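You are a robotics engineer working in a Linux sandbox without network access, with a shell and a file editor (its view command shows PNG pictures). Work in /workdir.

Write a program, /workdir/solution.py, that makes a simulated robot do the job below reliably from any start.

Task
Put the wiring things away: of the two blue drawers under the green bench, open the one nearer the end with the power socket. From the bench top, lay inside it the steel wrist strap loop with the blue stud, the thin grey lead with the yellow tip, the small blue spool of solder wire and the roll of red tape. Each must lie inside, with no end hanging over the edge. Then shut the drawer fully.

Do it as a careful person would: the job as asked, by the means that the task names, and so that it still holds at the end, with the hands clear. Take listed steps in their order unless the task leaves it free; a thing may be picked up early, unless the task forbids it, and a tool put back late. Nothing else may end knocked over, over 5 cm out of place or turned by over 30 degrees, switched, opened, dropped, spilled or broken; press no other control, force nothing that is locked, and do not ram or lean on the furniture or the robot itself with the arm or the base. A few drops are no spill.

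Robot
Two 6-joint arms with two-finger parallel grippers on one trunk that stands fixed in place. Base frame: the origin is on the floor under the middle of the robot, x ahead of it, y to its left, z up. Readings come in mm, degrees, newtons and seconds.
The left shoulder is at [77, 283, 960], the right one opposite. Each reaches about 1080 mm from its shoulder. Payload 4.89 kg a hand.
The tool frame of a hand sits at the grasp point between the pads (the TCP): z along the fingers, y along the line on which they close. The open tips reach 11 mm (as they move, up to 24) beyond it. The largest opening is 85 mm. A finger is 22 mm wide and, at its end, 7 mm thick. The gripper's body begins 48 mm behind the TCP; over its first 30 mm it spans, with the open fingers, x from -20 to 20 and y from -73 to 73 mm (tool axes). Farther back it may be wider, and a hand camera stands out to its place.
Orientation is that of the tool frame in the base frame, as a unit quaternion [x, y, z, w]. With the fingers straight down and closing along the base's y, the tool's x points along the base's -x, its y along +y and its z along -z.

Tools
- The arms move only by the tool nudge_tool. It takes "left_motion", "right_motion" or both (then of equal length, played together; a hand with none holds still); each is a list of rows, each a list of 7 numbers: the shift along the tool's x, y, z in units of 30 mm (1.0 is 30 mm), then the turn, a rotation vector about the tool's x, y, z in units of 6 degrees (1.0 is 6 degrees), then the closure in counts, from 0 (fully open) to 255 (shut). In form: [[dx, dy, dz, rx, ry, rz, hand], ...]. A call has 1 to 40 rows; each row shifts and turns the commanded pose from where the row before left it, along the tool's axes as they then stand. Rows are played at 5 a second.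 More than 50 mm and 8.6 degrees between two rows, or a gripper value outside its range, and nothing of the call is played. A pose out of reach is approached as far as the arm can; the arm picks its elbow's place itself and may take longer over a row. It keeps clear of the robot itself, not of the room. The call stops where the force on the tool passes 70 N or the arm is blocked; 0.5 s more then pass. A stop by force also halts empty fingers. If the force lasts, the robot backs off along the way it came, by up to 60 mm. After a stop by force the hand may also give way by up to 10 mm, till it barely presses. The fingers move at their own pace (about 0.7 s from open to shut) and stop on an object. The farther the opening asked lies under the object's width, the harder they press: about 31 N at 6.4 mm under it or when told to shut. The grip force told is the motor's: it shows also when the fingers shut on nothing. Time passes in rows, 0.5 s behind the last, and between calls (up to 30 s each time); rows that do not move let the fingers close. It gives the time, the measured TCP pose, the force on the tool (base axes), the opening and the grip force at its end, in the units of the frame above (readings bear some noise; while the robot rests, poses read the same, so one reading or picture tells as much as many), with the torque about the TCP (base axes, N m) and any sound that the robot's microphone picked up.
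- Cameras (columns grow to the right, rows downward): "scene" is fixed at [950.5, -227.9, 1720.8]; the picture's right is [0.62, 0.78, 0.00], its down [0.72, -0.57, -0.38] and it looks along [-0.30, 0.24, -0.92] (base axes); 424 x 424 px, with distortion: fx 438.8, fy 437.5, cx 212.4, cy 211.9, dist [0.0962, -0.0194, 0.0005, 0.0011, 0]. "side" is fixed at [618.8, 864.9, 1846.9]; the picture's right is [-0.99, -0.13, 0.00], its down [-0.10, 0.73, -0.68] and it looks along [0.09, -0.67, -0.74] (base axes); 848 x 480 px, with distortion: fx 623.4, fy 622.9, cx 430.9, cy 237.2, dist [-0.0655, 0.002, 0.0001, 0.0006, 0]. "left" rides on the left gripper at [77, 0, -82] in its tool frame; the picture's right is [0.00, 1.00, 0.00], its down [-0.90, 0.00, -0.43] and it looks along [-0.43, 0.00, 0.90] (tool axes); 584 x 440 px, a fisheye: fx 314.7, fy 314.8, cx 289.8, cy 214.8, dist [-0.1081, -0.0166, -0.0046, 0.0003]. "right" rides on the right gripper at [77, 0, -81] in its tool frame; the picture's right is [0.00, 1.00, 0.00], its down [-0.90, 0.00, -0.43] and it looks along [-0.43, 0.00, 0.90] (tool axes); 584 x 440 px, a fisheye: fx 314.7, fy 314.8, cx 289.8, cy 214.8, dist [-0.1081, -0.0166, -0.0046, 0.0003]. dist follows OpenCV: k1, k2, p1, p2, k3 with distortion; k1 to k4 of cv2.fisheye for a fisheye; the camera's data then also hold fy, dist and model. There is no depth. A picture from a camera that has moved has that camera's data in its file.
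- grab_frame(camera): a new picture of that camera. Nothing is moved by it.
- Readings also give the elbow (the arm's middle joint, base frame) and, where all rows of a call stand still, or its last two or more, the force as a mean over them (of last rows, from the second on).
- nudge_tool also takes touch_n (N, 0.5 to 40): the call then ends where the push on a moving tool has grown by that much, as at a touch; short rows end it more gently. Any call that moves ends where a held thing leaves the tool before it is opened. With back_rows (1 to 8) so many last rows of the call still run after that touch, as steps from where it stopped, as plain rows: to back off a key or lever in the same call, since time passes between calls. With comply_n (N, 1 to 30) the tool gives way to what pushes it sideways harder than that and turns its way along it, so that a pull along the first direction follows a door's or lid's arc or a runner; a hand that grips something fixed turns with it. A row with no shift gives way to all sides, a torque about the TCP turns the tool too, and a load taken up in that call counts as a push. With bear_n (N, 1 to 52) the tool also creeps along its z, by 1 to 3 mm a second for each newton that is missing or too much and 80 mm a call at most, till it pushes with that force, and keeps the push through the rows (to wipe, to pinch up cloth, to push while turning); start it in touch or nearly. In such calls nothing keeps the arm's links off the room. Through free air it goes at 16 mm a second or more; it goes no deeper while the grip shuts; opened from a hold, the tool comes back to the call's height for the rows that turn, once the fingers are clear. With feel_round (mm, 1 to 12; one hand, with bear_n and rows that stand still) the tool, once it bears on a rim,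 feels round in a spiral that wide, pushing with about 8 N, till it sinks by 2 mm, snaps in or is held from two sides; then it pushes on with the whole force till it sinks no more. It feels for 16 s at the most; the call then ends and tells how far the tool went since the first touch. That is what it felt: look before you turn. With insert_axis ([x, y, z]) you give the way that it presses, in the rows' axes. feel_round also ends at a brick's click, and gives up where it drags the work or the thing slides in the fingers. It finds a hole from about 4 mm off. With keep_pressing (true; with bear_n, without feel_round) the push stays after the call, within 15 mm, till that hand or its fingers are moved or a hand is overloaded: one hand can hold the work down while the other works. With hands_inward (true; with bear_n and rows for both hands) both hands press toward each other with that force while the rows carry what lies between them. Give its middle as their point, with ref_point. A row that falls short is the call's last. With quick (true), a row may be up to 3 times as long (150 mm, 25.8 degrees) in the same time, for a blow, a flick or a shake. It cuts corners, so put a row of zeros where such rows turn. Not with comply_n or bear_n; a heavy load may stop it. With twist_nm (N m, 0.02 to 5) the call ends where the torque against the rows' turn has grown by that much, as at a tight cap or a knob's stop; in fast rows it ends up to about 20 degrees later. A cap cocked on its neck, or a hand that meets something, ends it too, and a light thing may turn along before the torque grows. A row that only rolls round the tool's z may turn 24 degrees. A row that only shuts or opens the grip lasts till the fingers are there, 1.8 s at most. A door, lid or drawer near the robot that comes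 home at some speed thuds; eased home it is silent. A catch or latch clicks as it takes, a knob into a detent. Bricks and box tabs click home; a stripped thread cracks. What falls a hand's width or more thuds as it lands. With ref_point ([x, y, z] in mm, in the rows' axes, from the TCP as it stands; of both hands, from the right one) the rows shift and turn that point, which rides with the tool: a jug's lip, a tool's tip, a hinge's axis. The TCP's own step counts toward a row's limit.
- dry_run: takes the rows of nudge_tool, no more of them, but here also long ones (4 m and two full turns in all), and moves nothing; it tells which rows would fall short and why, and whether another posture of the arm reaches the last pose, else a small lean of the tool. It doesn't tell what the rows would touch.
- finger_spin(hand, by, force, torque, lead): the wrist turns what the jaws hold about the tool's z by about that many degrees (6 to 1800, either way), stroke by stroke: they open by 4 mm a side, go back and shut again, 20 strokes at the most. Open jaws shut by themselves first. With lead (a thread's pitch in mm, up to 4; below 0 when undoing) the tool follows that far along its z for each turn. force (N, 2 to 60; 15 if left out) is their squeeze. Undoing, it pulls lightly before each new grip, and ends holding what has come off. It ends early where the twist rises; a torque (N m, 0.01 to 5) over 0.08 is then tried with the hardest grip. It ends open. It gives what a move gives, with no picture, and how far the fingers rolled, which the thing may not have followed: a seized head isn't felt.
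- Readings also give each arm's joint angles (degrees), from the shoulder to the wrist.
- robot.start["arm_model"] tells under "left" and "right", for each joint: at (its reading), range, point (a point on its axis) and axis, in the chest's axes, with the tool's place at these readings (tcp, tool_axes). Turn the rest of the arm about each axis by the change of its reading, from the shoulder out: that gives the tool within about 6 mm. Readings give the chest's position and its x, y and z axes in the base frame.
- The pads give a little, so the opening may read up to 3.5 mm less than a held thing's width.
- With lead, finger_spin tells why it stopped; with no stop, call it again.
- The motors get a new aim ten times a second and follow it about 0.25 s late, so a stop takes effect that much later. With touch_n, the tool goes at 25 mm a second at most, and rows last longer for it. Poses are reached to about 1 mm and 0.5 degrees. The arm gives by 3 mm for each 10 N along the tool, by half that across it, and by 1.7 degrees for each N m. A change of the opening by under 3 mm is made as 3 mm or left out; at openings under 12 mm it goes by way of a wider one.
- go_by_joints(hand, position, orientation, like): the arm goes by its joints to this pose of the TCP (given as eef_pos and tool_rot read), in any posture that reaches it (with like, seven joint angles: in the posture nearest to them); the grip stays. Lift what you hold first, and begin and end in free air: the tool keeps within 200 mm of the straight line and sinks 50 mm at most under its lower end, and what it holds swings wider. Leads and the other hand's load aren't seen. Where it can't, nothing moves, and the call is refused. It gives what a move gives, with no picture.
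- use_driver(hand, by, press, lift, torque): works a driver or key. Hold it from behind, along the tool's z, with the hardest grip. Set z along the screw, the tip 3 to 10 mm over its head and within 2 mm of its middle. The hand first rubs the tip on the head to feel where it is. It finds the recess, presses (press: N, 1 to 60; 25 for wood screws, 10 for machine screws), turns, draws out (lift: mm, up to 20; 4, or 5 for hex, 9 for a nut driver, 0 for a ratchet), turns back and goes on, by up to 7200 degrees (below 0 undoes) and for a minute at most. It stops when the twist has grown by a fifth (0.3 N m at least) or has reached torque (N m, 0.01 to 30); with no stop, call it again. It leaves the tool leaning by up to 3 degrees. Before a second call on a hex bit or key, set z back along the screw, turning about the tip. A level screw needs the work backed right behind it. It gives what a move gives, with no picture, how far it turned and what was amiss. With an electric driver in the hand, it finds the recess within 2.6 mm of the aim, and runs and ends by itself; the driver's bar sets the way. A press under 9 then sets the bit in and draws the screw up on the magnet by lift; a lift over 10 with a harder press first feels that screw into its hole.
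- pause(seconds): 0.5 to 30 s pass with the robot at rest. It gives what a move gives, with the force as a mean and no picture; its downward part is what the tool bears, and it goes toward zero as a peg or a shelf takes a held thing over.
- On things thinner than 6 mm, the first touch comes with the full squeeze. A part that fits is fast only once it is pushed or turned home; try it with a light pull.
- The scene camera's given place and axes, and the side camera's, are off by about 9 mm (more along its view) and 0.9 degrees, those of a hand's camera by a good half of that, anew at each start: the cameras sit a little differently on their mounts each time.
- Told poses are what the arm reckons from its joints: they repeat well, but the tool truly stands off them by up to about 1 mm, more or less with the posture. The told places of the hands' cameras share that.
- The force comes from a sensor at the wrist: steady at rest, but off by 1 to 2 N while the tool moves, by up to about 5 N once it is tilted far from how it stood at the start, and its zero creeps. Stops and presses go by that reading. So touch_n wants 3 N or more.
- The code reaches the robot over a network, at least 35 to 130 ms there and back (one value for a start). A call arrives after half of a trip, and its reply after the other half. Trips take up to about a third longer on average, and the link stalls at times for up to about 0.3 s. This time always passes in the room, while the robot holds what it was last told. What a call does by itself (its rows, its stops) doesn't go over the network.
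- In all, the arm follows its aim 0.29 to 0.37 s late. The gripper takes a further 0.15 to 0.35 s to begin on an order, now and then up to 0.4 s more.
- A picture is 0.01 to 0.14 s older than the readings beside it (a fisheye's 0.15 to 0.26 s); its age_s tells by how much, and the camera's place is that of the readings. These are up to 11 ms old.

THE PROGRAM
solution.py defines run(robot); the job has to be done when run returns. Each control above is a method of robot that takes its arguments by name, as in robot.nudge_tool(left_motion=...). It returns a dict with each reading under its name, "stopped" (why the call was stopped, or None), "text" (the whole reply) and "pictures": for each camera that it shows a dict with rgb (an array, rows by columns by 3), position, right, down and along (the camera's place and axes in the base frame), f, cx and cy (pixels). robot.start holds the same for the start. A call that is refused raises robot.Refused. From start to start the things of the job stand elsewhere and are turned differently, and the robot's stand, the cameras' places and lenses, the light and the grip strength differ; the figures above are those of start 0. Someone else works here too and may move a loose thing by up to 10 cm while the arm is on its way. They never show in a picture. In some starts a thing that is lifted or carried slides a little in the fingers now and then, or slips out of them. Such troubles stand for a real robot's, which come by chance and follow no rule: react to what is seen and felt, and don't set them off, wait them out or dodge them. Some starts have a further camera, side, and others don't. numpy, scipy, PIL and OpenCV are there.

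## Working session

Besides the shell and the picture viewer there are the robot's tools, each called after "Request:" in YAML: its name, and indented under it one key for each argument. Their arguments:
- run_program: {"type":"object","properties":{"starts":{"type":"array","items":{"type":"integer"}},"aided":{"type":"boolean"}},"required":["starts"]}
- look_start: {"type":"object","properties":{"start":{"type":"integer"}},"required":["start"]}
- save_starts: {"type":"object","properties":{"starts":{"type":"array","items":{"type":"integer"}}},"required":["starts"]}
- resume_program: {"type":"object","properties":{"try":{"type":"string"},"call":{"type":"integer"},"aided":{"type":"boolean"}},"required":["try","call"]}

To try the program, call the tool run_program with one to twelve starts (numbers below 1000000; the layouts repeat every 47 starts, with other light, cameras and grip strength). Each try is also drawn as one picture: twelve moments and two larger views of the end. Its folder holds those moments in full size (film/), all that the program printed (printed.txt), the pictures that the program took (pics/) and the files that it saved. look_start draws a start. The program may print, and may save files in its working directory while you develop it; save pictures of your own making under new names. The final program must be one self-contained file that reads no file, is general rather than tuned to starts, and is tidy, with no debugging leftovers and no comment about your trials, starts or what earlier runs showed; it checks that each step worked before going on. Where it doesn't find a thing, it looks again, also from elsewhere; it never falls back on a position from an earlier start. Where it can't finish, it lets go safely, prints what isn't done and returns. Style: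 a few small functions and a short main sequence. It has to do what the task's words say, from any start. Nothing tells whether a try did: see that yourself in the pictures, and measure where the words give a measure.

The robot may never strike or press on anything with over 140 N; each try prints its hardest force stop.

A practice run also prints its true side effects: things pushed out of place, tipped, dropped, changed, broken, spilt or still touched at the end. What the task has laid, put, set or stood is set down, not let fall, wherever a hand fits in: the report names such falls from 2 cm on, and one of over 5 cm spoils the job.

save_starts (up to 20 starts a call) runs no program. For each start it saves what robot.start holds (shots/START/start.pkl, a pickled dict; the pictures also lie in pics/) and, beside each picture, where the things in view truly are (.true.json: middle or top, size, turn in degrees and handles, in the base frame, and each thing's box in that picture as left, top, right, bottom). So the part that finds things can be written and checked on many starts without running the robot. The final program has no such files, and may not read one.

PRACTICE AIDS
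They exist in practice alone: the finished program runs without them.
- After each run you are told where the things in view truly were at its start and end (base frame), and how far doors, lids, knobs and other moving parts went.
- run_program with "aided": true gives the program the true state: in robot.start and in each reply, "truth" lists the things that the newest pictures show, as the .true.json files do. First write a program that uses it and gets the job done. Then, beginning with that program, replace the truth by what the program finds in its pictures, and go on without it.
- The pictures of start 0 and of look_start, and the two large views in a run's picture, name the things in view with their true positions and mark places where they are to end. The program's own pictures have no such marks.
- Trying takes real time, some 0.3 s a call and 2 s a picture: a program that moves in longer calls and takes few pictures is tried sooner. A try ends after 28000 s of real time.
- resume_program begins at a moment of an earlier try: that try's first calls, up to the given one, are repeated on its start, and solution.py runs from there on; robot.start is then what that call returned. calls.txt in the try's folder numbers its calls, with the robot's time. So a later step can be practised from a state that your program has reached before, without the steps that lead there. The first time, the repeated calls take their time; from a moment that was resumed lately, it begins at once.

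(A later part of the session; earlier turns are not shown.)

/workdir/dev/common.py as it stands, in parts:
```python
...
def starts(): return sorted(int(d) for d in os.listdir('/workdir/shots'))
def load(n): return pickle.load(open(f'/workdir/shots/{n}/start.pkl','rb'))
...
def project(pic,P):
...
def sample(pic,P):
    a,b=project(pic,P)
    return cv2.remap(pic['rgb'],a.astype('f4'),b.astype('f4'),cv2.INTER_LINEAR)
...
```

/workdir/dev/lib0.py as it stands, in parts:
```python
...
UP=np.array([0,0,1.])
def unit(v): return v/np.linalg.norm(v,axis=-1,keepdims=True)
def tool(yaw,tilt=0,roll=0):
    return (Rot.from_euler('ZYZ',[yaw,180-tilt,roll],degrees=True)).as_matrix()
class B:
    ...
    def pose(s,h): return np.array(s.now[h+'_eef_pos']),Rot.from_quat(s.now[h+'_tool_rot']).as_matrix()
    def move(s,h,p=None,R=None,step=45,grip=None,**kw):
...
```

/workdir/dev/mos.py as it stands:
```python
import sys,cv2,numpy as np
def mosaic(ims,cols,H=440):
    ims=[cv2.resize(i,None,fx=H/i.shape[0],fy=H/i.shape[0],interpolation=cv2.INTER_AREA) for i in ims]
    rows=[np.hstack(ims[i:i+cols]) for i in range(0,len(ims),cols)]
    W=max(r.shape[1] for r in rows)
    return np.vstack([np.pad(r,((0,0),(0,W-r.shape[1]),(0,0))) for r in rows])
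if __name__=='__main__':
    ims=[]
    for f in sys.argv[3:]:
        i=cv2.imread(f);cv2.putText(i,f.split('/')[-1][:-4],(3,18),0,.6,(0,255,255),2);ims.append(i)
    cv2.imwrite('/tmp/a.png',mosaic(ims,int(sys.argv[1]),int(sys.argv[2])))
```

View /tmp/a.png

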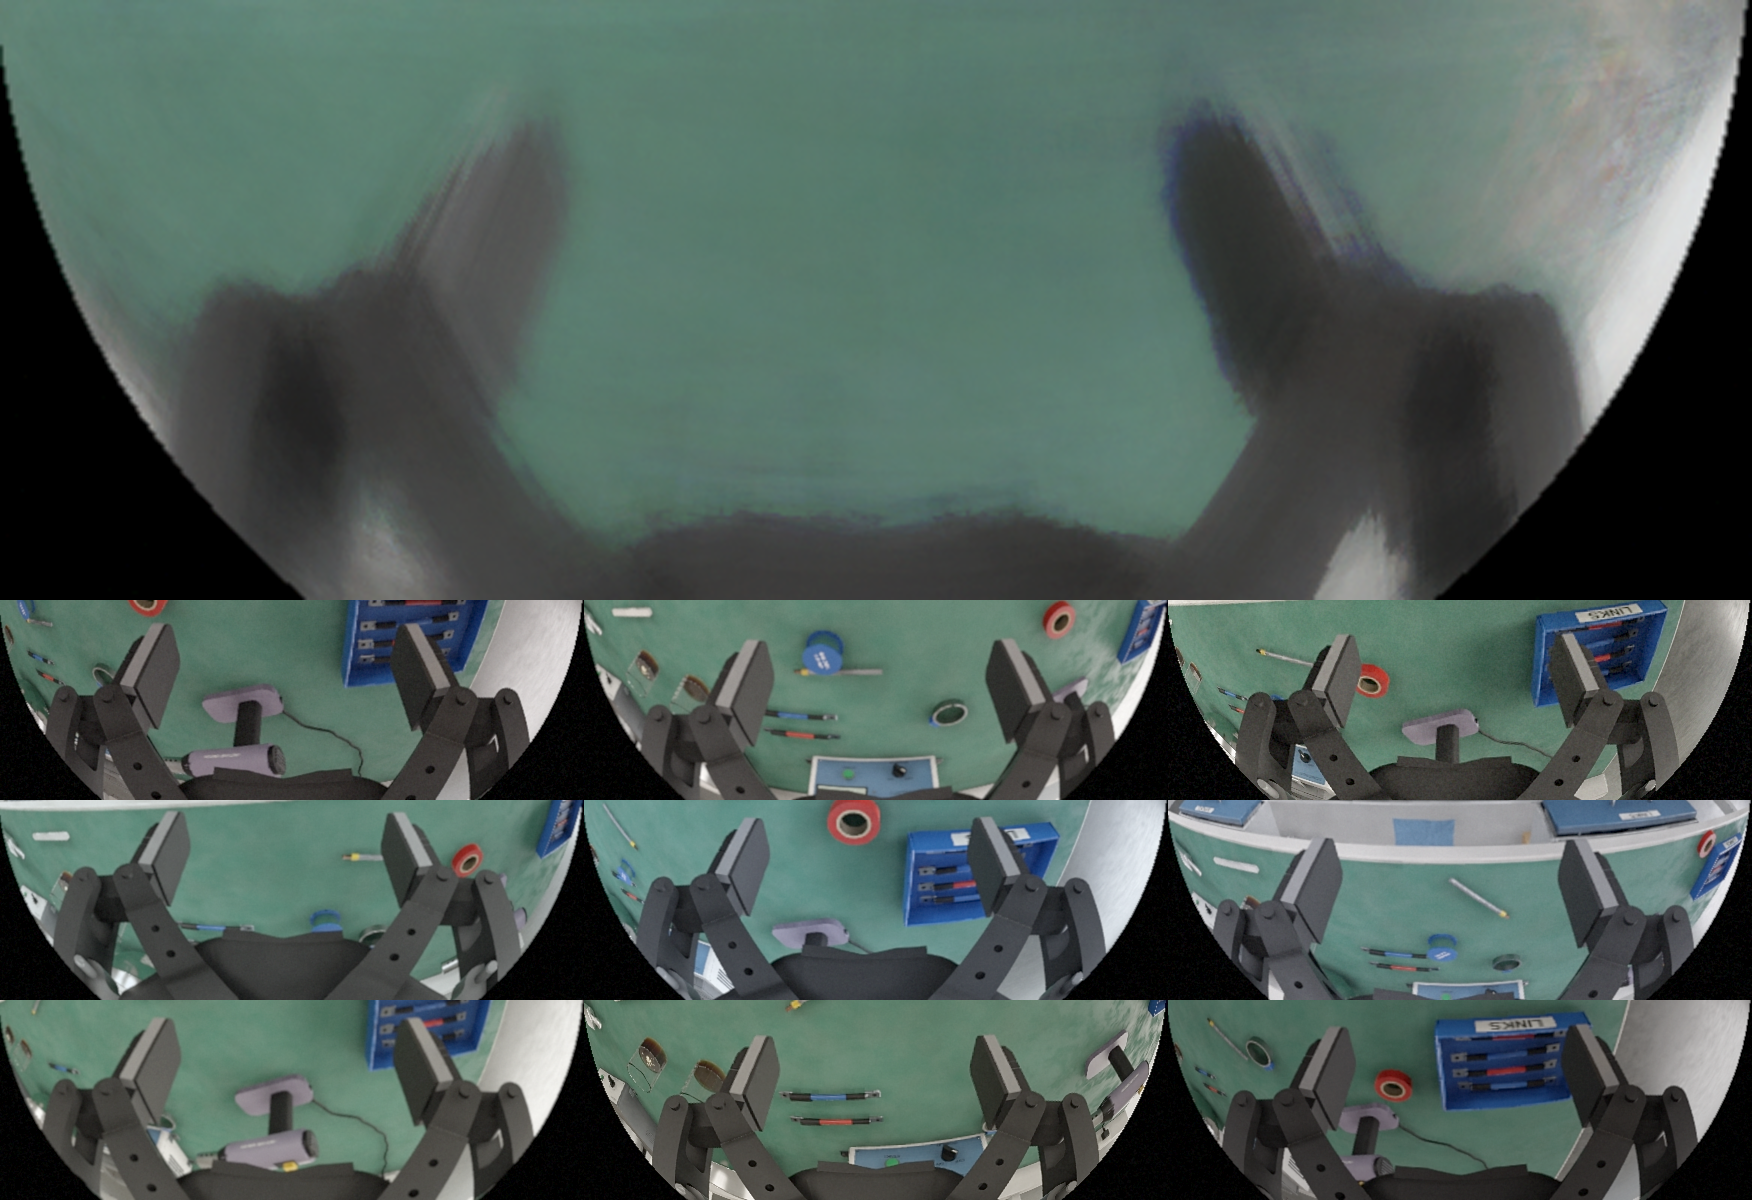

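```bash
cd /workdir/dev; cat > cal.py <<'E'
from common import *
from scipy.spatial.transform import Rotation as Rot
import time
def pad_edges(width,L=37.5,T=7.,tip=11.,W=11.):
    y0,y1,z0,z1=width/2,width/2+T,tip-L,tip
    edges=[((W,y0,z0),(W,y0,z1),(0,1,0)),((W,y1,z0),(W,y1,z1),(0,1,0)),((W,y0,z0),(W,y1,z0),(0,0,1.3)),((W,y0,z1),(W,y1,z1),(0,0,1.6)),
           ((W,y0,z1),(-W,y0,z1),(0,0,2)),((-W,y0,z0),(-W,y0,z1),(0,1,0))]
    a=np.array([np.linspace(p,q,10)[1:-1] for p,q,n in edges]);n=np.array([e[2] for e in edges])[:,None]*.55
    pts=np.stack([a-n,a+n]).reshape(2,-1,3)
    return np.concatenate([pts,pts*[1,-1,1]],1)
def grid(r,s): return np.stack(np.meshgrid(*[np.arange(-r,r+.01,s)]*3),-1).reshape(-1,3)
def calib(pic,p,R,width,best=None,**kw):
    pts=pad_edges(width,**kw)
    stages=((12,1),(1,.2)) if best is None else ((1.6,.2),)
    best=np.zeros(3) if best is None else best
    for r,s in stages:
        sh=best+grid(r,s)
        a,b=(np.sqrt(sample(pic,p+(side-sh[:,None])@R.T).astype('f4')) for side in pts)
        sc=np.sqrt(np.linalg.norm(a-b,axis=-1)).mean(1)
        best=sh[sc.argmax()]
        if r==12: second=sc[np.linalg.norm(sh-best,axis=1)>4].max()
        elif len(stages)==1: second=0
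    return best,sc.max(),second
if __name__=='__main__':
    ims=[];res=[]
    for n in starts():
        s=load(n)
        for c in('left','right'):
            pic=s['pictures'][c];R=Rot.from_quat(s[c+'_tool_rot']).as_matrix();p=np.array(s[c+'_eef_pos'])
            t=time.time();b,sc,s2=calib(pic,p,R,s[c+'_width'])
            im=pic['rgb'].copy();im=(255*(im/255)**.7).astype('u1')
            for a,bb in zip(*project(pic,p+(pad_edges(85.2).mean(0)-b)@R.T)): im[round(bb),round(a)]=(255,255,0)
            ims.append((sc-s2,np.hstack([im[235:400,100:220],im[235:400,370:490]])));res.append([*b,sc,s2])
    res=np.array(res);print(res.mean(0),res.std(0),res.min(0),res.max(0),time.time()-t);np.save('/tmp/cal.npy',res)
    ims=[i for _,i in sorted(ims,key=lambda x:x[0])]
    cv2.imwrite('/tmp/a.png',cv2.resize(np.vstack([np.hstack(ims[i*4:i*4+4]) for i in range(3)]),None,fx=1.7,fy=1.7)[:,:,::-1])
E
python3 cal.py
```

```text
[ 0.00212766 -0.68085106  0.2787234   1.71675025  1.39613911] [3.85519762 3.58226354 5.91703046 0.10854681 0.08171702] [-10.2         -8.6        -13.           1.48466027   1.18169177] [11.2         9.8        13.          1.99255764  1.65434361] 0.24177813529968262
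```

View /tmp/a.png

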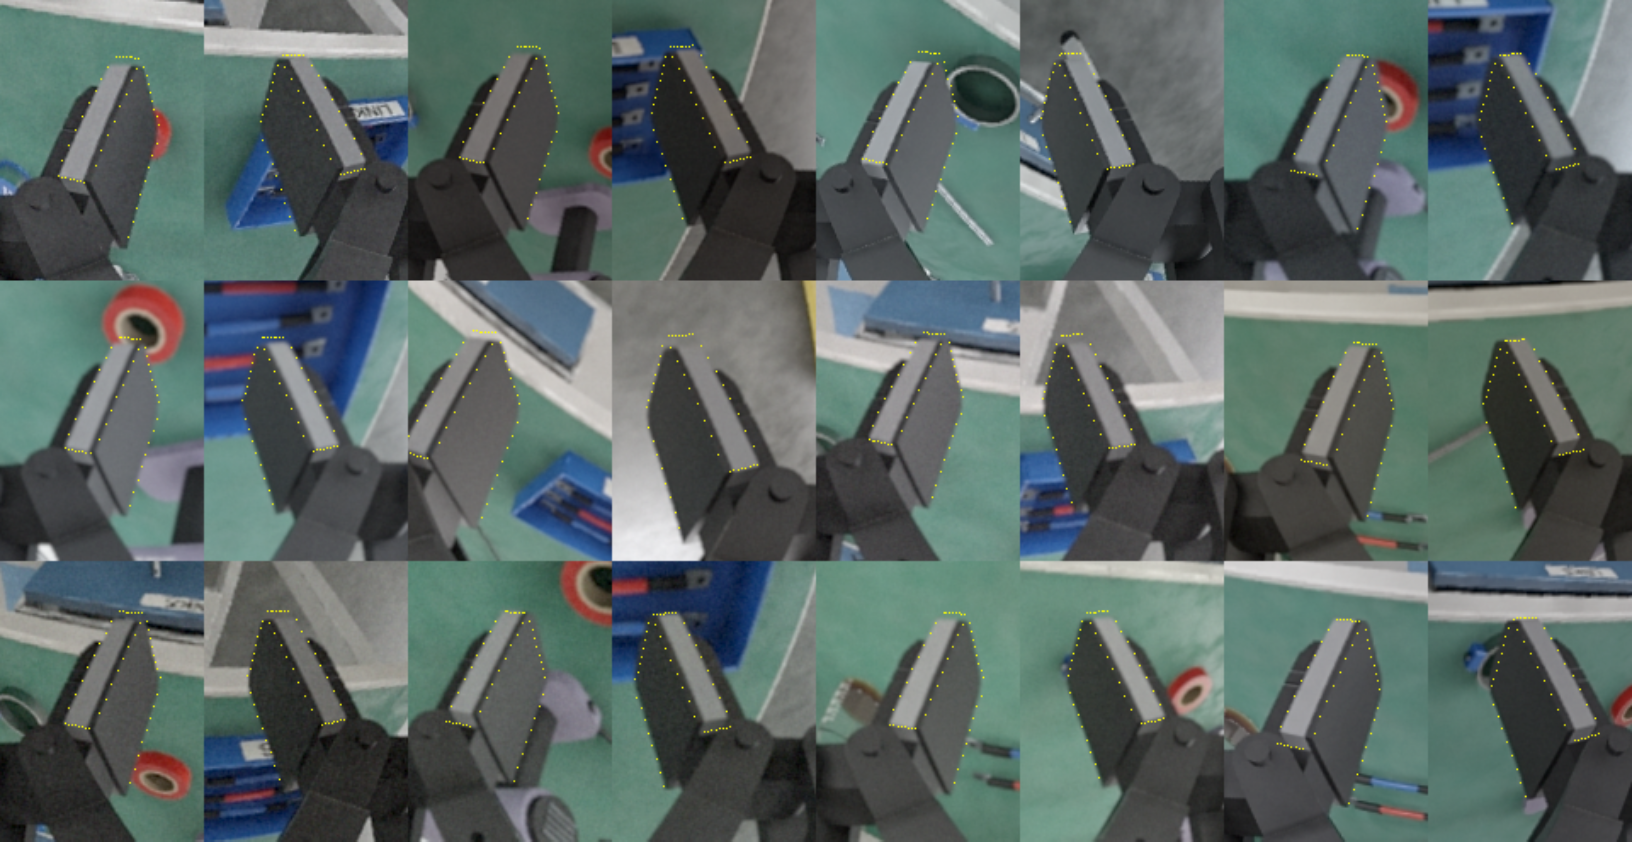

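```bash
cd /workdir/dev; cat > cal.py <<'E'
from common import *
from scipy.spatial.transform import Rotation as Rot
import time
def pad_edges(y0=44,y1=50,z0=-26.5,z1=10,yp=42.6,zp=10,xb=-11):
    W=11
    edges=[((W,y0,z0),(W,y0,z1),(0,.6,0)),((W,y1,z0),(W,y1,z1-12),(0,-.6,0)),((W,y0,z0),(W,y1,z0),(0,0,.8)),
           ((W,y0,z1),(W,y1,z1),(0,0,1)),((W,yp,zp),(xb,yp,zp),(0,0,1.5)),((xb,yp,z0),(xb,yp,zp),(0,.7,0))]
    a=np.array([np.linspace(p,q,10)[1:-1] for p,q,n in edges]);n=np.array([e[2] for e in edges])[:,None]
    pts=np.stack([a+n,a-n])
    return np.concatenate([pts,pts*[1,-1,1]],2).reshape(2,-1,3)
def grid(r,s): return np.stack(np.meshgrid(*[np.arange(-r,r+.01,s)]*3),-1).reshape(-1,3)
def score(pic,p,R,sh,**kw):
    out=[]
    for part in np.array_split(sh,len(sh)//20000+1):
        a,b=(np.sqrt(sample(pic,p+(side-part[:,None])@R.T)) for side in pad_edges(**kw))
        d=np.linalg.norm(a-b,axis=-1);d[:,:48]=np.maximum((a-b)[:,:48].mean(-1),0)*1.7
        out.append(np.sqrt(d).mean(1))
    return np.concatenate(out)
def calib(pic,p,R,best=None,**kw):
    stages=((20,1),(1,.2)) if best is None else ((1.5,.5),(.4,.2))
    best=np.zeros(3) if best is None else best;second=0
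    for r,s in stages:
        sh=best+grid(r,s);sc=score(pic,p,R,sh,**kw)
        best=sh[sc.argmax()]
        if r==20: second=sc[np.linalg.norm(sh-best,axis=1)>4].max()
    return best,sc.max(),second
if __name__=='__main__':
    D=[]
    for n in starts():
        s=load(n)
        for c in('left','right'):
            pic=s['pictures'][c];pic['rgb']=cv2.GaussianBlur(pic['rgb'].astype('f4'),(0,0),.8)
            D.append((pic,np.array(s[c+'_eef_pos']),Rot.from_quat(s[c+'_tool_rot']).as_matrix()))
    kw=dict(y0=44,y1=50,z0=-26.5,z1=10,yp=42.6,zp=10,xb=-11)
    B=np.array([calib(*d,**kw)[0] for d in D])
    for it in range(8):
        for k in kw:
            if k=='yp':continue
            vals=kw[k]+np.arange(-1.6,1.7,.2)
            kw[k]=round(float(vals[np.argmax([sum(score(*d,b[None],**{**kw,k:v})[0] for d,b in zip(D,B)) for v in vals])]),2)
        r=[calib(*d,b,**kw) for d,b in zip(D,B)];B=np.array([x[0] for x in r])
        print(kw,B.mean(0).round(2),np.mean([x[1] for x in r]))
    res=np.array([np.hstack(calib(*d,**kw)) for d in D]);print(res.mean(0),res.std(0),res.min(0),res.max(0),(res[:,3]-res[:,4]).min());np.save('/tmp/cal.npy',res)
E
python3 cal.py
```

```text
{'y0': 44.4, 'y1': 49.6, 'z0': -26.3, 'z1': 8.4, 'yp': 42.6, 'zp': 10.6, 'xb': -10.2} [ 0.28 -0.69 -0.42] 2.1209977
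{'y0': 44.4, 'y1': 49.6, 'z0': -26.3, 'z1': 8.4, 'yp': 42.6, 'zp': 10.8, 'xb': -10.2} [ 0.26 -0.7  -0.38] 2.121378
{'y0': 44.4, 'y1': 49.6, 'z0': -26.3, 'z1': 8.4, 'yp': 42.6, 'zp': 10.8, 'xb': -10.2} [ 0.26 -0.7  -0.38] 2.121378
{'y0': 44.4, 'y1': 49.6, 'z0': -26.3, 'z1': 8.4, 'yp': 42.6, 'zp': 10.8, 'xb': -10.2} [ 0.26 -0.7  -0.38] 2.121378
{'y0': 44.4, 'y1': 49.6, 'z0': -26.3, 'z1': 8.4, 'yp': 42.6, 'zp': 10.8, 'xb': -10.2} [ 0.26 -0.7  -0.38] 2.121378
{'y0': 44.4, 'y1': 49.6, 'z0': -26.3, 'z1': 8.4, 'yp': 42.6, 'zp': 10.8, 'xb': -10.2} [ 0.26 -0.7  -0.38] 2.121378
{'y0': 44.4, 'y1': 49.6, 'z0': -26.3, 'z1': 8.4, 'yp': 42.6, 'zp': 10.8, 'xb': -10.2} [ 0.26 -0.7  -0.38] 2.121378
{'y0': 44.4, 'y1': 49.6, 'z0': -26.3, 'z1': 8.4, 'yp': 42.6, 'zp': 10.8, 'xb': -10.2} [ 0.26 -0.7  -0.38] 2.121378
[ 0.25957447 -0.69787234 -0.38723404  2.1212058   1.39791655] [3.85523461 3.55572594 6.26715915 0.11121796 0.08772904] [ -9.6         -8.6        -16.2          1.87702274   1.22090566] [11.          9.6        15.4         2.39248061  1.67695487] 0.3412208557128906
```

```bash
cd /workdir/dev; python3 -c "
from common import *
from scipy.spatial.transform import Rotation as Rot
C=[]
for n in starts():
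    s=load(n)
    for c in('scene','side'):
        pic=s['pictures'][c]
        for h in('left','right'):
            p=np.array(s[h+'_eef_pos']);d=p+[0,0,80]-pic['position'];D=np.linalg.norm(d);d/=D
            a,b=project(pic,p+[0,0,170])
            if 30<a<pic['rgb'].shape[1]-30 and 0<b<pic['rgb'].shape[0]-50: C.append((d,D/pic['f'],n,c,h,pic,p))
ims=[]
for ax in (1,0):
  for d,D,n,c,h,pic,p in sorted(C,key=lambda x:-abs(x[0][ax])+.08*x[1])[:3]:
    Z,X=np.meshgrid(np.arange(230,-40,-.5),np.arange(-130,130,.5),indexing='ij')
    P=p+np.stack([X*ax,X*(1-ax),Z],-1)
    im=(255*(sample(pic,P)/255)**.55).astype('u1')
    for z in range(-20,221,20):
        for x in range(-120,121,20): cv2.circle(im,(round((x+130)*2),round((230-z)*2)),3 if z%100==0 and x%100==0 else 1,(255,255,0),-1)
    ims.append(im);print(n,c,h,d,D)
cv2.imwrite('/tmp/a.png',np.vstack([np.hstack(ims[:3]),np.hstack(ims[3:])])[:,:,::-1])
"
```

```text
3 side left [ 0.13123755 -0.91866288 -0.37260599] 0.9275471349332973
24 side right [-0.2532003   0.91570566 -0.31204607] 0.9813420480209589
34 side right [ 0.22284495  0.90829601 -0.35403176] 0.9293015035386286
22 side left [ 0.89167557 -0.34950451 -0.2876826 ] 1.2453575971311712
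28 side right [ 0.84406935  0.22642043 -0.48608715] 1.5777485923182657
25 side right [-0.77775089 -0.58919272 -0.21898742] 1.5955597149551501
```

View /tmp/a.png

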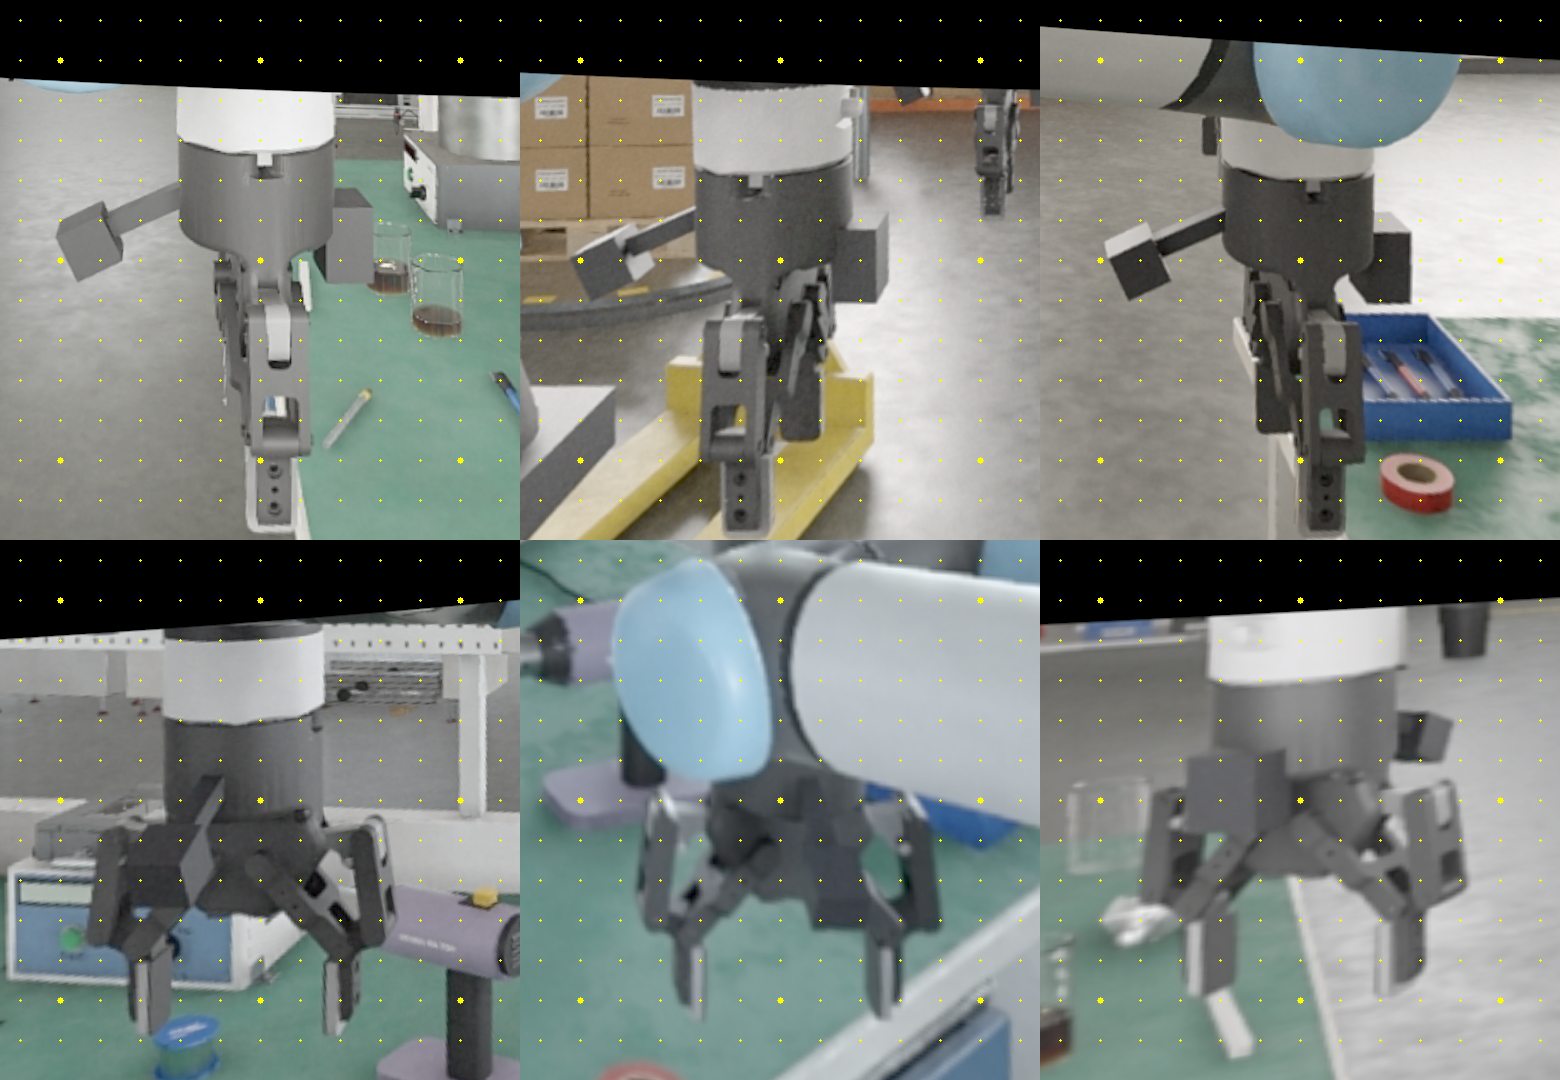

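```bash
cd /workdir; cat >> dev/lib0.py <<'E'
SIDE={'left':1,'right':-1}
def posture(hand,pos,rot):
    side=SIDE[hand];base=np.array([60,420*side,960.]);z=rot[...,2]
    w3=pos-242*z;d=w3-base
    phi=np.arctan2(d[...,1],d[...,0])+side*np.arcsin(134/np.maximum(np.hypot(d[...,0],d[...,1]),134))
    t=np.stack([-np.sin(phi),np.cos(phi),0*phi],-1)
    a5=unit(np.cross(z,t));w2=w3-100*a5;w1=w2+side*134*t
    roll=np.degrees(np.arctan2(np.sum(rot[...,1]*a5,-1),-np.sum(rot[...,0]*a5,-1)))
    return w1,w2,w3,np.linalg.norm(w1-base,axis=-1),roll
def rows_between(poses,grip):
    rows=[]
    for (p0,R0),(p1,R1) in zip(poses,poses[1:]):
        rows.append([float(a) for a in [*(R0.T@(p1-p0)/30),*(Rot.from_matrix(R0.T@R1).as_rotvec(degrees=True)/6),grip]])
    return rows
def setup(robot):
    T={t['name']:t for t in robot.start['truth']}
    d=T['links drawer'];h=np.array(d['handles'][0]);u=np.array(d['centre'])-h;u[2]=0;u=unit(u);v=np.cross(UP,u)
    return B(robot),T,h,u,v,np.degrees(np.arctan2(u[1],u[0]))
E
cat dev/lib0.py > solution.py; cat >> solution.py <<'E'
def run(robot):
    b,T,h,u,v,yaw=setup(robot)
    b.move('right',[450,-500,1100])
    b.move('left',h-160*u+360*UP,tool(yaw))
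    R=tool(yaw,25,90)
    b.move('left',h-100*R[:,2],R,grip=165);b.pic('left')
    b.move('left',h-8*R[:,2],R,step=20,touch_n=8);b.pic('side')
    b.move('left',grip=255);b.pic('left')
    for D in (150,200,250,300,350):
        print(D,posture('left',h-8*R[:,2]-D*u,R)[0].round(),{k:x for k,x in robot.dry_run(left_motion=rows_between([b.pose('left'),(h-8*R[:,2]-D*u,R)],255)).items() if k!='truth'})
    for i in range(7):
        b.move('left',b.pose('left')[0]-40*u,R,step=10)
    b.pic('side');b.pic('scene')
    b.move('left',grip=165)
    b.move('left',b.pose('left')[0]-25*R[:,2],R)
    b.move('left',b.pose('left')[0]+150*UP,R)
    b.move('left',h-60*u+200*UP,tool(yaw));b.pic('left');b.pic('side');b.pic('scene')
    b.move('left',h-100*u+120*UP,tool(yaw));b.pic('left')
    b.move('left',h-100*u+120*UP,tool(yaw,0,90));b.pic('left')
    print(b.now['truth'])
E
```

```text
(no output)
```

Request:
run_program:
  starts: [20,35]
  aided: true

```text
start 20: the program ran to its end; ended at 35 s after 33 calls; force stops 0; side effects: none; picture: runs/005_start20/film.png
truly, at the start (base frame, mm): links drawer middle [842.0, 238.0, 633.0], slid to 0.0 (shut 0.0, open 363.0); steel wrist band middle [1028.0, 0.0, 808.0], turned -127.0 degrees; links drawer compartment top [886.0, 240.0, 605.0], turned -88.0 degrees; crimped lead middle [779.0, -261.0, 804.0], turned 55.0 degrees; solder wire spool middle [858.0, 29.0, 818.0], turned 151.0 degrees; insulating tape middle [971.0, 112.0, 809.0], turned -117.0 degrees; battery link middle [727.0, 583.0, 809.0], turned -90.0 degrees; battery link middle [763.0, 578.0, 809.0], turned -85.0 degrees; heat gun switch middle [935.0, 349.0, 977.0], slid to 0.0 (shut 0.0, open 14.0); links tray middle [779.0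, 586.0, 820.0], turned -88.0 degrees; battery link middle [797.0, 580.0, 809.0], turned -86.0 degrees; battery link middle [832.0, 588.0, 809.0], turned -89.0 degrees; heat gun middle [961.0, 286.0, 885.0], turned -68.0 degrees
truly, at the end (base frame, mm): links drawer middle [622.0, 230.0, 633.0], slid to 220.4 (shut 0.0, open 363.0); steel wrist band middle [1028.0, 0.0, 808.0], turned -127.0 degrees; links drawer compartment top [666.0, 231.0, 605.0], turned -88.0 degrees; crimped lead middle [779.0, -261.0, 804.0], turned 55.0 degrees; solder wire spool middle [858.0, 29.0, 818.0], turned 151.0 degrees; insulating tape middle [971.0, 112.0, 809.0], turned -117.0 degrees; battery link middle [545.0, 213.0, 610.0], turned -91.0 degrees; battery link middle [503.0, 207.0, 610.0], turned -91.0 degrees; battery link middle [584.0, 287.0, 610.0], turned -86.0 degrees; battery link middle [628.0, 249.0, 610.0], turned -86.0 degrees; battery link middle [672.0, 198.0, 610.0], turned -85.0 degrees; battery link middle [713.0, 219.0, 610.0], turned -85.0 degrees; battery link middle [755.0, 216.0, 610.0], turned -84.0 degrees; battery link middle [798.0, 189.0, 610.0], turned -91.0 degrees; battery link middle [727.0, 583.0, 809.0], turned -90.0 degrees; battery link middle [763.0, 578.0, 809.0], turned -85.0 degrees
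truly, parts that move: links drawer slides from 0 (shut) to 363 (open) mm: 0 at the start, 0 to 220.4 on the way, 220.4 at the end; heat gun switch slides from 0 (shut) to 14 (open) mm: 0 at the start, 0 to 0 on the way, 0 at the end
.1 226.3 766. ] err [ 0.   0.2 -0.6] 0.48 F [-0.4, 0.5, 0.7] w 29.9 0.1 q [7.1, 25.9, 0.0, 122.7, 148.4, 90.0, -81.1] None t 34.6 real 3.1 []
pic 10 left real 0.8 
[{'name': 'links drawer', 'centre': [622.0, 230.0, 633.0], 'handles': [[408.0, 221.0, 646.0]], 'moves': 'slides', 'axis': [-1.0, -0.04, 0.0], 'now': 220.4, 'shut_open': [0.0, 363.0]}, {'name': 'steel wrist band', 'centre': [1028.0, 0.0, 808.0], 'size': [74.0, 64.0, 16.0], 'yaw': -127.0, 'tilt': 0, 'foot_top_z': [800.0, 816.0]}, {'name': 'links drawer compartment', 'top': [666.0, 231.0, 605.0], 'size': [356.0, 384.0], 'yaw': -88.0}, {'name': 'crimped lead', 'centre': [779.0, -261.0, 804.0], 'size': [140.0, 7.0, 8.0], 'yaw': 55.0, 'tilt': 0, 'foot_top_z': [800.0, 808.0], 'handles': [[768.0, -277.0, 804.0]]}, {'name': 'solder wire spool', 'centre': [858.0, 29.0, 818.0], 'size': [56.0, 55.0, 36.0], 'yaw': 151.0, 'tilt': 0, 'foot_top_z': [800.0, 836.0]}, {'name': 'insulating tape', 'centre': [971.0, 112.0, 809.0], 'size': [62.0, 62.0, 19.0], 'yaw': -117.0, 'tilt': 0, 'foot_top_z': [800.0, 819.0]}, {'name': 'battery link', 'centre': [545.0, 213.0, 610.0], 'size': [168.0, 16.0, 11.0], 'yaw': -91.0, 'tilt': 0, 'foot_top_z': [605.0, 616.0]}, {'name': 'battery link', 'centre': [503.0, 207.0, 610.0], 'size': [168.0, 16.0, 11.0], 'yaw': -91.0, 'tilt': 0, 'foot_top_z': [605.0, 616.0]}, {'name': 'battery link', 'centre': [584.0, 287.0, 610.0], 'size': [168.0, 16.0, 11.0], 'yaw': -86.0, 'tilt': 0, 'foot_top_z': [605.0, 616.0]}, {'name': 'battery link', 'centre': [628.0, 249.0, 610.0], 'size': [168.0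, 16.0, 11.0], 'yaw': -86.0, 'tilt': 0, 'foot_top_z': [605.0, 616.0]}, {'name': 'battery link', 'centre': [672.0, 198.0, 610.0], 'size': [168.0, 16.0, 11.0], 'yaw': -85.0, 'tilt': 0, 'foot_top_z': [605.0, 616.0]}, {'name': 'battery link', 'centre': [713.0, 219.0, 610.0], 'size': [168.0, 16.0, 11.0], 'yaw': -85.0, 'tilt': 0, 'foot_top_z': [605.0, 616.0]}, {'name': 'battery link', 'centre': [755.0, 216.0, 610.0], 'size': [168.0, 16.0, 11.0], 'yaw': -84.0, 'tilt': 0, 'foot_top_z': [605.0, 616.0]}, {'name': 'battery link', 'centre': [798.0, 189.0, 610.0], 'size': [168.0, 16.0, 11.0], 'yaw': -91.0, 'tilt': 0, 'foot_top_z': [605.0, 616.0]}, {'name': 'battery link', 'centre': [727.0, 583.0, 809.0], 'size': [168.0, 16.0, 11.0], 'yaw': -90.0, 'tilt': 0, 'foot_top_z': [804.0, 815.0]}, {'name': 'battery link', 'centre': [763.0, 578.0, 809.0], 'size': [168.0, 16.0, 11.0], 'yaw': -85.0, 'tilt': 0, 'foot_top_z': [804.0, 815.0]}]

start 35: the program ran to its end; ended at 38 s after 33 calls; force stops 0; side effects: none; picture: runs/005_start35/film.png
truly, at the start (base frame, mm): links drawer middle [778.0, 96.0, 633.0], slid to 0.0 (shut 0.0, open 363.0); steel wrist band middle [975.0, -156.0, 808.0], turned -57.0 degrees; crimped lead middle [622.0, -48.0, 804.0], turned 85.0 degrees; solder wire spool middle [856.0, -37.0, 818.0], turned -176.0 degrees; insulating tape middle [728.0, 217.0, 809.0], turned -116.0 degrees; battery link middle [652.0, 437.0, 809.0], turned -88.0 degrees; battery link middle [687.0, 432.0, 809.0], turned -83.0 degrees; links tray middle [704.0, 441.0, 820.0], turned -86.0 degrees; battery link middle [722.0, 436.0, 809.0], turned -84.0 degrees; heat gun switch middle [867.0, 210.0, 977.0], slid to 0.0 (shut 0.0, open 14.0); battery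 link middle [756.0, 445.0, 809.0], turned -87.0 degrees; heat gun middle [895.0, 148.0, 885.0], turned -66.0 degrees
truly, at the end (base frame, mm): links drawer middle [593.0, 82.0, 633.0], slid to 185.2 (shut 0.0, open 363.0); steel wrist band middle [975.0, -156.0, 808.0], turned -57.0 degrees; links drawer compartment top [637.0, 85.0, 605.0], turned -86.0 degrees; crimped lead middle [622.0, -48.0, 804.0], turned 85.0 degrees; solder wire spool middle [856.0, -37.0, 818.0], turned -176.0 degrees; insulating tape middle [728.0, 217.0, 809.0], turned -116.0 degrees; battery link middle [476.0, 55.0, 610.0], turned -89.0 degrees; battery link middle [517.0, 63.0, 610.0], turned -89.0 degrees; battery link middle [554.0, 138.0, 610.0], turned -84.0 degrees; battery link middle [599.0, 102.0, 610.0], turned -84.0 degrees; battery link middle [644.0, 52.0, 610.0], turned -83.0 degrees; battery link middle [685.0, 75.0, 610.0], turned -83.0 degrees; battery link middle [727.0, 73.0, 610.0], turned -82.0 degrees; battery link middle [652.0, 437.0, 809.0], turned -88.0 degrees; battery link middle [687.0, 432.0, 809.0], turned -83.0 degrees; links tray middle [704.0, 441.0, 820.0], turned -86.0 degrees
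truly, parts that move: links drawer slides from 0 (shut) to 363 (open) mm: 0 at the start, 0 to 185.2 on the way, 185.2 at the end; heat gun switch slides from 0 (shut) to 14 (open) mm: 0 at the start, 0 to 0 on the way, 0 at the end
 [464.3  72.5 766. ] err [ 0.4 -0.1  0.4] 0.46 F [-0.1, -0.1, -0.3] w 30.4 0.0 q [26.0, 28.0, 0.0, 118.5, 146.5, 89.8, -60.1] None t 37.4 real 3.1 []
pic 10 left real 1.0 
[{'name': 'links drawer', 'centre': [593.0, 82.0, 633.0], 'handles': [[380.0, 67.0, 646.0]], 'moves': 'slides', 'axis': [-1.0, -0.07, 0.0], 'now': 185.2, 'shut_open': [0.0, 363.0]}, {'name': 'steel wrist band', 'centre': [975.0, -156.0, 808.0], 'size': [74.0, 64.0, 16.0], 'yaw': -57.0, 'tilt': 0, 'foot_top_z': [800.0, 816.0]}, {'name': 'links drawer compartment', 'top': [637.0, 85.0, 605.0], 'size': [356.0, 384.0], 'yaw': -86.0}, {'name': 'crimped lead', 'centre': [622.0, -48.0, 804.0], 'size': [140.0, 7.0, 8.0], 'yaw': 85.0, 'tilt': 0, 'foot_top_z': [800.0, 808.0], 'handles': [[620.0, -68.0, 804.0]]}, {'name': 'solder wire spool', 'centre': [856.0, -37.0, 818.0], 'size': [56.0, 55.0, 36.0], 'yaw': -176.0, 'tilt': 0, 'foot_top_z': [800.0, 836.0]}, {'name': 'insulating tape', 'centre': [728.0, 217.0, 809.0], 'size': [62.0, 62.0, 19.0], 'yaw': -116.0, 'tilt': 0, 'foot_top_z': [800.0, 819.0]}, {'name': 'battery link', 'centre': [476.0, 55.0, 610.0], 'size': [168.0, 16.0, 11.0], 'yaw': -89.0, 'tilt': 0, 'foot_top_z': [605.0, 616.0]}, {'name': 'battery link', 'centre': [517.0, 63.0, 610.0], 'size': [168.0, 16.0, 11.0], 'yaw': -89.0, 'tilt': 0, 'foot_top_z': [605.0, 616.0]}, {'name': 'battery link', 'centre': [554.0, 138.0, 610.0], 'size': [168.0, 16.0, 11.0], 'yaw': -84.0, 'tilt': 0, 'foot_top_z': [605.0, 616.0]}, {'name': 'battery link', 'centre': [599.0, 102.0, 610.0], 'size':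 [168.0, 16.0, 11.0], 'yaw': -84.0, 'tilt': 0, 'foot_top_z': [605.0, 616.0]}, {'name': 'battery link', 'centre': [644.0, 52.0, 610.0], 'size': [168.0, 16.0, 11.0], 'yaw': -83.0, 'tilt': 0, 'foot_top_z': [605.0, 616.0]}, {'name': 'battery link', 'centre': [685.0, 75.0, 610.0], 'size': [168.0, 16.0, 11.0], 'yaw': -83.0, 'tilt': 0, 'foot_top_z': [605.0, 616.0]}, {'name': 'battery link', 'centre': [727.0, 73.0, 610.0], 'size': [168.0, 16.0, 11.0], 'yaw': -82.0, 'tilt': 0, 'foot_top_z': [605.0, 616.0]}, {'name': 'battery link', 'centre': [771.0, 48.0, 610.0], 'size': [168.0, 16.0, 11.0], 'yaw': -89.0, 'tilt': 0, 'foot_top_z': [605.0, 616.0]}, {'name': 'battery link', 'centre': [652.0, 437.0, 809.0], 'size': [168.0, 16.0, 11.0], 'yaw': -88.0, 'tilt': 0, 'foot_top_z': [804.0, 815.0]}, {'name': 'battery link', 'centre': [687.0, 432.0, 809.0], 'size': [168.0, 16.0, 11.0], 'yaw': -83.0, 'tilt': 0, 'foot_top_z': [804.0, 815.0]}]
```

```bash
cd /workdir; head -n -1 runs/005_start20/printed.txt | cut -c1-520 | grep -v ^pic | head -22;  head -n -1 runs/005_start35/printed.txt | cut -c1-330 | grep -v ^pic | sed -n '6,17p'; python3 dev/mos.py 4 400 $(ls runs/005_start20/pics/*.png | grep -v /000_ | tail -n +2) $(ls runs/005_start35/pics/*.png | tail -5|head -3)
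```

```text
right -> [ 450. -500. 1100.] err [ 0.6  0.1 -0.3] 0.26 F [-0.1, 0.5, -0.6] w 85.3 0.1 q [-31.4, -15.9, 0.0, 109.8, 94.0, 89.7, -31.4] None t 2.3 real 3.2 []
left -> [ 468.1  224.  1006. ] err [-0.6 -0.2 -0.1] 0.27 F [0.5, 0.7, -0.5] w 85.3 0.1 q [8.6, -4.9, 0.0, 115.2, 110.5, 90.2, 10.7] None t 4.3 real 3.0 []
left -> [585.8 228.4 736.6] err [-0.5  0.2 -1. ] 0.34 F [-1.3, -0.8, -0.3] w 30.4 0.1 q [8.0, 38.1, 0.0, 128.1, 190.7, 94.2, -80.5] None t 7.4 real 4.5 []
left -> [624.6 229.9 653.3] err [ 0.1 -0.4 -0.3] 0.29 F [-1.7, -0.1, -0.5] w 30.4 0.1 q [7.3, 52.5, 0.0, 119.4, 196.6, 94.0, -81.7] None t 11.8 real 6.0 []
left -> [624.7 229.5 653. ] err [ 0.3 -0.1 -0.1] 0.18 F [-1.7, -0.9, -0.1] w 11.6 35.1 q [7.3, 52.5, 0.0, 119.3, 196.5, 94.0, -81.6] None t 13.1 real 2.4 []
150 [310. 370. 831.] {'stopped': None, 'text': 'every row is in reach', 'every row is in reach': '', 'pictures': {}}
200 [265. 370. 832.] {'stopped': None, 'text': 'every row is in reach', 'every row is in reach': '', 'pictures': {}}
250 [223. 371. 832.] {'stopped': None, 'text': "left hand would fall short: row 1 (row 1: the arm would meet the robot's body; short by 29.0 mm and 0.0 degrees; no clear posture reaches the last pose from here; it does with the tool turned by [-1.0, 15.0, 0.0] degrees about the base axes)", 'left hand would fall short': "row 1 (row 1: the arm would meet the robot's body; short by 29.0 mm and 0.0 degrees; no clear posture reaches the last pose from here; it does with the tool turned by [-1.0, 15.0, 0.0] degrees abou
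300 [184. 373. 833.] {'stopped': None, 'text': "left hand would fall short: row 1 (row 1: the arm would meet the robot's body; short by 79.0 mm and 0.0 degrees; no clear posture reaches the last pose from here; it does with the tool turned by [-1.0, 15.0, 0.0] degrees about the base axes)", 'left hand would fall short': "row 1 (row 1: the arm would meet the robot's body; short by 79.0 mm and 0.0 degrees; no clear posture reaches the last pose from here; it does with the tool turned by [-1.0, 15.0, 0.0] degrees abou
350 [150. 374. 835.] {'stopped': None, 'text': "left hand would fall short: row 1 (row 1: the arm would meet the robot's body; short by 129.0 mm and 0.0 degrees; no clear posture reaches the last pose from here; it does with the tool turned by [9.0, 11.0, 4.0] degrees about the base axes)", 'left hand would fall short': "row 1 (row 1: the arm would meet the robot's body; short by 129.0 mm and 0.0 degrees; no clear posture reaches the last pose from here; it does with the tool turned by [9.0, 11.0, 4.0] degrees abou
left -> [585.  227.9 652.9] err [ 3.7  0.3 -0.2] 0.43 F [10.9, -2.6, -0.7] w 11.6 34.4 q [8.1, 52.2, 0.0, 124.6, 201.9, 94.4, -80.8] None t 14.7 real 3.3 []
left -> [548.7 226.7 652.7] err [ 0.2 -0.  -0.1] 0.32 F [9.8, -0.1, -0.4] w 11.3 35.1 q [9.1, 52.0, 0.0, 130.0, 206.9, 94.8, -79.8] None t 16.2 real 3.3 []
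left -> [508.9 225.2 652.6] err [-0.2 -0.2  0.3] 0.17 F [9.6, -0.5, -1.4] w 11.6 34.4 q [10.2, 52.4, 0.0, 135.2, 212.1, 95.2, -78.7] None t 17.6 real 3.2 []
left -> [468.7 223.5 652.9] err [-0.1  0.1  0. ] 0.24 F [10.3, -1.8, -5.7] w 11.6 35.1 q [11.7, 53.5, 0.0, 140.1, 217.7, 95.7, -77.3] None t 19.0 real 3.2 []
left -> [428.6 222.1 652.9] err [ 0.5  0.1 -0.1] 0.20 F [10.9, -0.6, -6.0] w 11.6 34.9 q [13.5, 55.6, 0.0, 144.5, 224.1, 96.5, -75.7] None t 20.7 real 4.1 []
left -> [389.1 220.7 652.8] err [15.6  0.5  0.3] 0.17 F [9.9, 1.6, -6.1] w 11.6 34.9 q [14.9, 57.4, 0.0, 147.1, 228.4, 97.3, -74.4] None t 21.9 real 2.8 []
left -> [364.7 219.7 653.1] err [39.8  1.5  0. ] 0.30 F [10.1, 2.0, -4.8] w 11.6 34.7 q [15.0, 57.4, 0.0, 147.1, 228.3, 97.4, -74.3] None t 22.8 real 1.8 []
left -> [404.5 221.2 653.1] err [0. 0. 0.] 0.11 F [-0.9, 0.2, -0.8] w 29.9 0.2 q [15.0, 57.5, 0.0, 147.1, 228.4, 97.4, -74.3] None t 24.7 real 2.2 []
left -> [393.9 220.8 675.8] err [-3.2 -0.6  2.6] 0.65 F [-0.7, 0.3, -1.1] w 29.9 0.0 q [15.6, 52.2, 0.0, 150.5, 226.1, 97.3, -74.1] None t 25.6 real 0.8 []
left -> [390.7 220.2 828.4] err [-0.1  0.7 -0.4] 0.18 F [-1.3, 0.1, -0.4] w 29.9 0.1 q [15.7, 8.6, 0.0, 153.6, 186.0, 97.5, -73.6] None t 27.0 real 1.5 []
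left -> [568.  227.8 846. ] err [ 0.7 -0.2  0.4] 0.22 F [-0.5, 0.4, 0.4] w 29.9 0.1 q [6.4, 19.8, 0.0, 114.1, 134.0, 89.9, 8.7] None t 30.0 real 2.9 []
left -> [528.1 226.3 766. ] err [-0.9 -0.3 -0.6] 0.12 F [-0.1, 0.1, 0.6] w 29.9 0.0 q [7.2, 25.8, 0.0, 123.1, 149.0, 90.0, 9.4] None t 31.4 real 1.2 []
150 [315. 225. 840.] {'stopped': None, 'text': 'every row is in reach', 'every row is in reach': '', 'pictures': {}}
200 [279. 220. 842.] {'stopped': None, 'text': "left hand would fall short: row 1 (row 1: the arm would meet the robot's body; short by 20.0 mm and 0.0 degrees; no clear posture reaches the last pose from here; it does with the tool turned by [-1.0, 15.0, 0.0] degrees about the base axes)", 'left hand would fall short': "row 1 (
250 [245. 215. 845.] {'stopped': None, 'text': "left hand would fall short: row 1 (row 1: the arm would meet the robot's body; short by 70.0 mm and 0.0 degrees; no clear posture reaches the last pose from here; it does with the tool turned by [-1.0, 15.0, 0.0] degrees about the base axes)", 'left hand would fall short': "row 1 (
300 [212. 207. 849.] {'stopped': None, 'text': "left hand would fall short: row 1 (row 1: the arm would meet the robot's body; short by 120.0 mm and 0.0 degrees; no clear posture reaches the last pose from here; it does with the tool turned by [-1.0, 15.0, 0.0] degrees about the base axes)", 'left hand would fall short': "row 1 
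350 [181. 196. 854.] {'stopped': None, 'text': "left hand would fall short: row 1 (row 1: the arm would meet the robot's body; short by 170.0 mm and 0.0 degrees; no clear posture reaches the last pose from here; it does with the tool turned by [-2.0, 30.0, 0.0] degrees about the base axes)", 'left hand would fall short': "row 1 
left -> [520.6  76.8 653.3] err [ 6.1  0.4 -0.1] 0.76 F [16.6, 4.2, 0.1] w 11.6 23.3 q [28.8, 52.0, 0.0, 119.4, 193.3, 103.9, -59.5] None t 16.5 real 3.4 []
left -> [486.8  74.2 653.2] err [0.1 0.1 0.1] 0.31 F [16.8, 4.5, 0.6] w 11.6 24.0 q [31.4, 51.1, 0.0, 123.6, 195.6, 104.6, -56.9] None t 18.0 real 3.2 []
left -> [447.   71.3 653.3] err [ 0.1  0.1 -0.2] 0.14 F [16.8, 4.1, 1.1] w 11.6 23.3 q [34.3, 50.4, 0.0, 127.4, 197.7, 105.3, -54.0] None t 19.6 real 3.2 []
left -> [407.2  68.4 653.1] err [-0.3  0.2  0.3] 0.21 F [17.2, 4.5, 0.5] w 11.6 24.0 q [37.7, 50.1, 0.0, 130.9, 199.9, 106.3, -50.6] None t 21.2 real 3.5 []
left -> [367.   65.6 653.4] err [9.3 0.8 0. ] 0.15 F [16.0, 5.5, 0.6] w 11.6 23.7 q [40.8, 50.0, 0.0, 133.3, 201.3, 107.4, -47.8] None t 22.8 real 3.5 []
left -> [336.4  63.4 653.4] err [39.6  2.9  0. ] 0.19 F [16.0, 6.1, 0.1] w 11.6 24.2 q [40.8, 49.9, 0.0, 133.3, 201.3, 107.4, -47.8] None t 23.7 real 2.0 []
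left -> [336.1  63.3 653.4] err [39.8  3.   0. ] 0.19 F [15.9, 5.7, 0.0] w 11.6 24.2 q [40.8, 49.9, 0.0, 133.3, 201.3, 107.4, -47.8] None t 24.7 real 2.2 []
```

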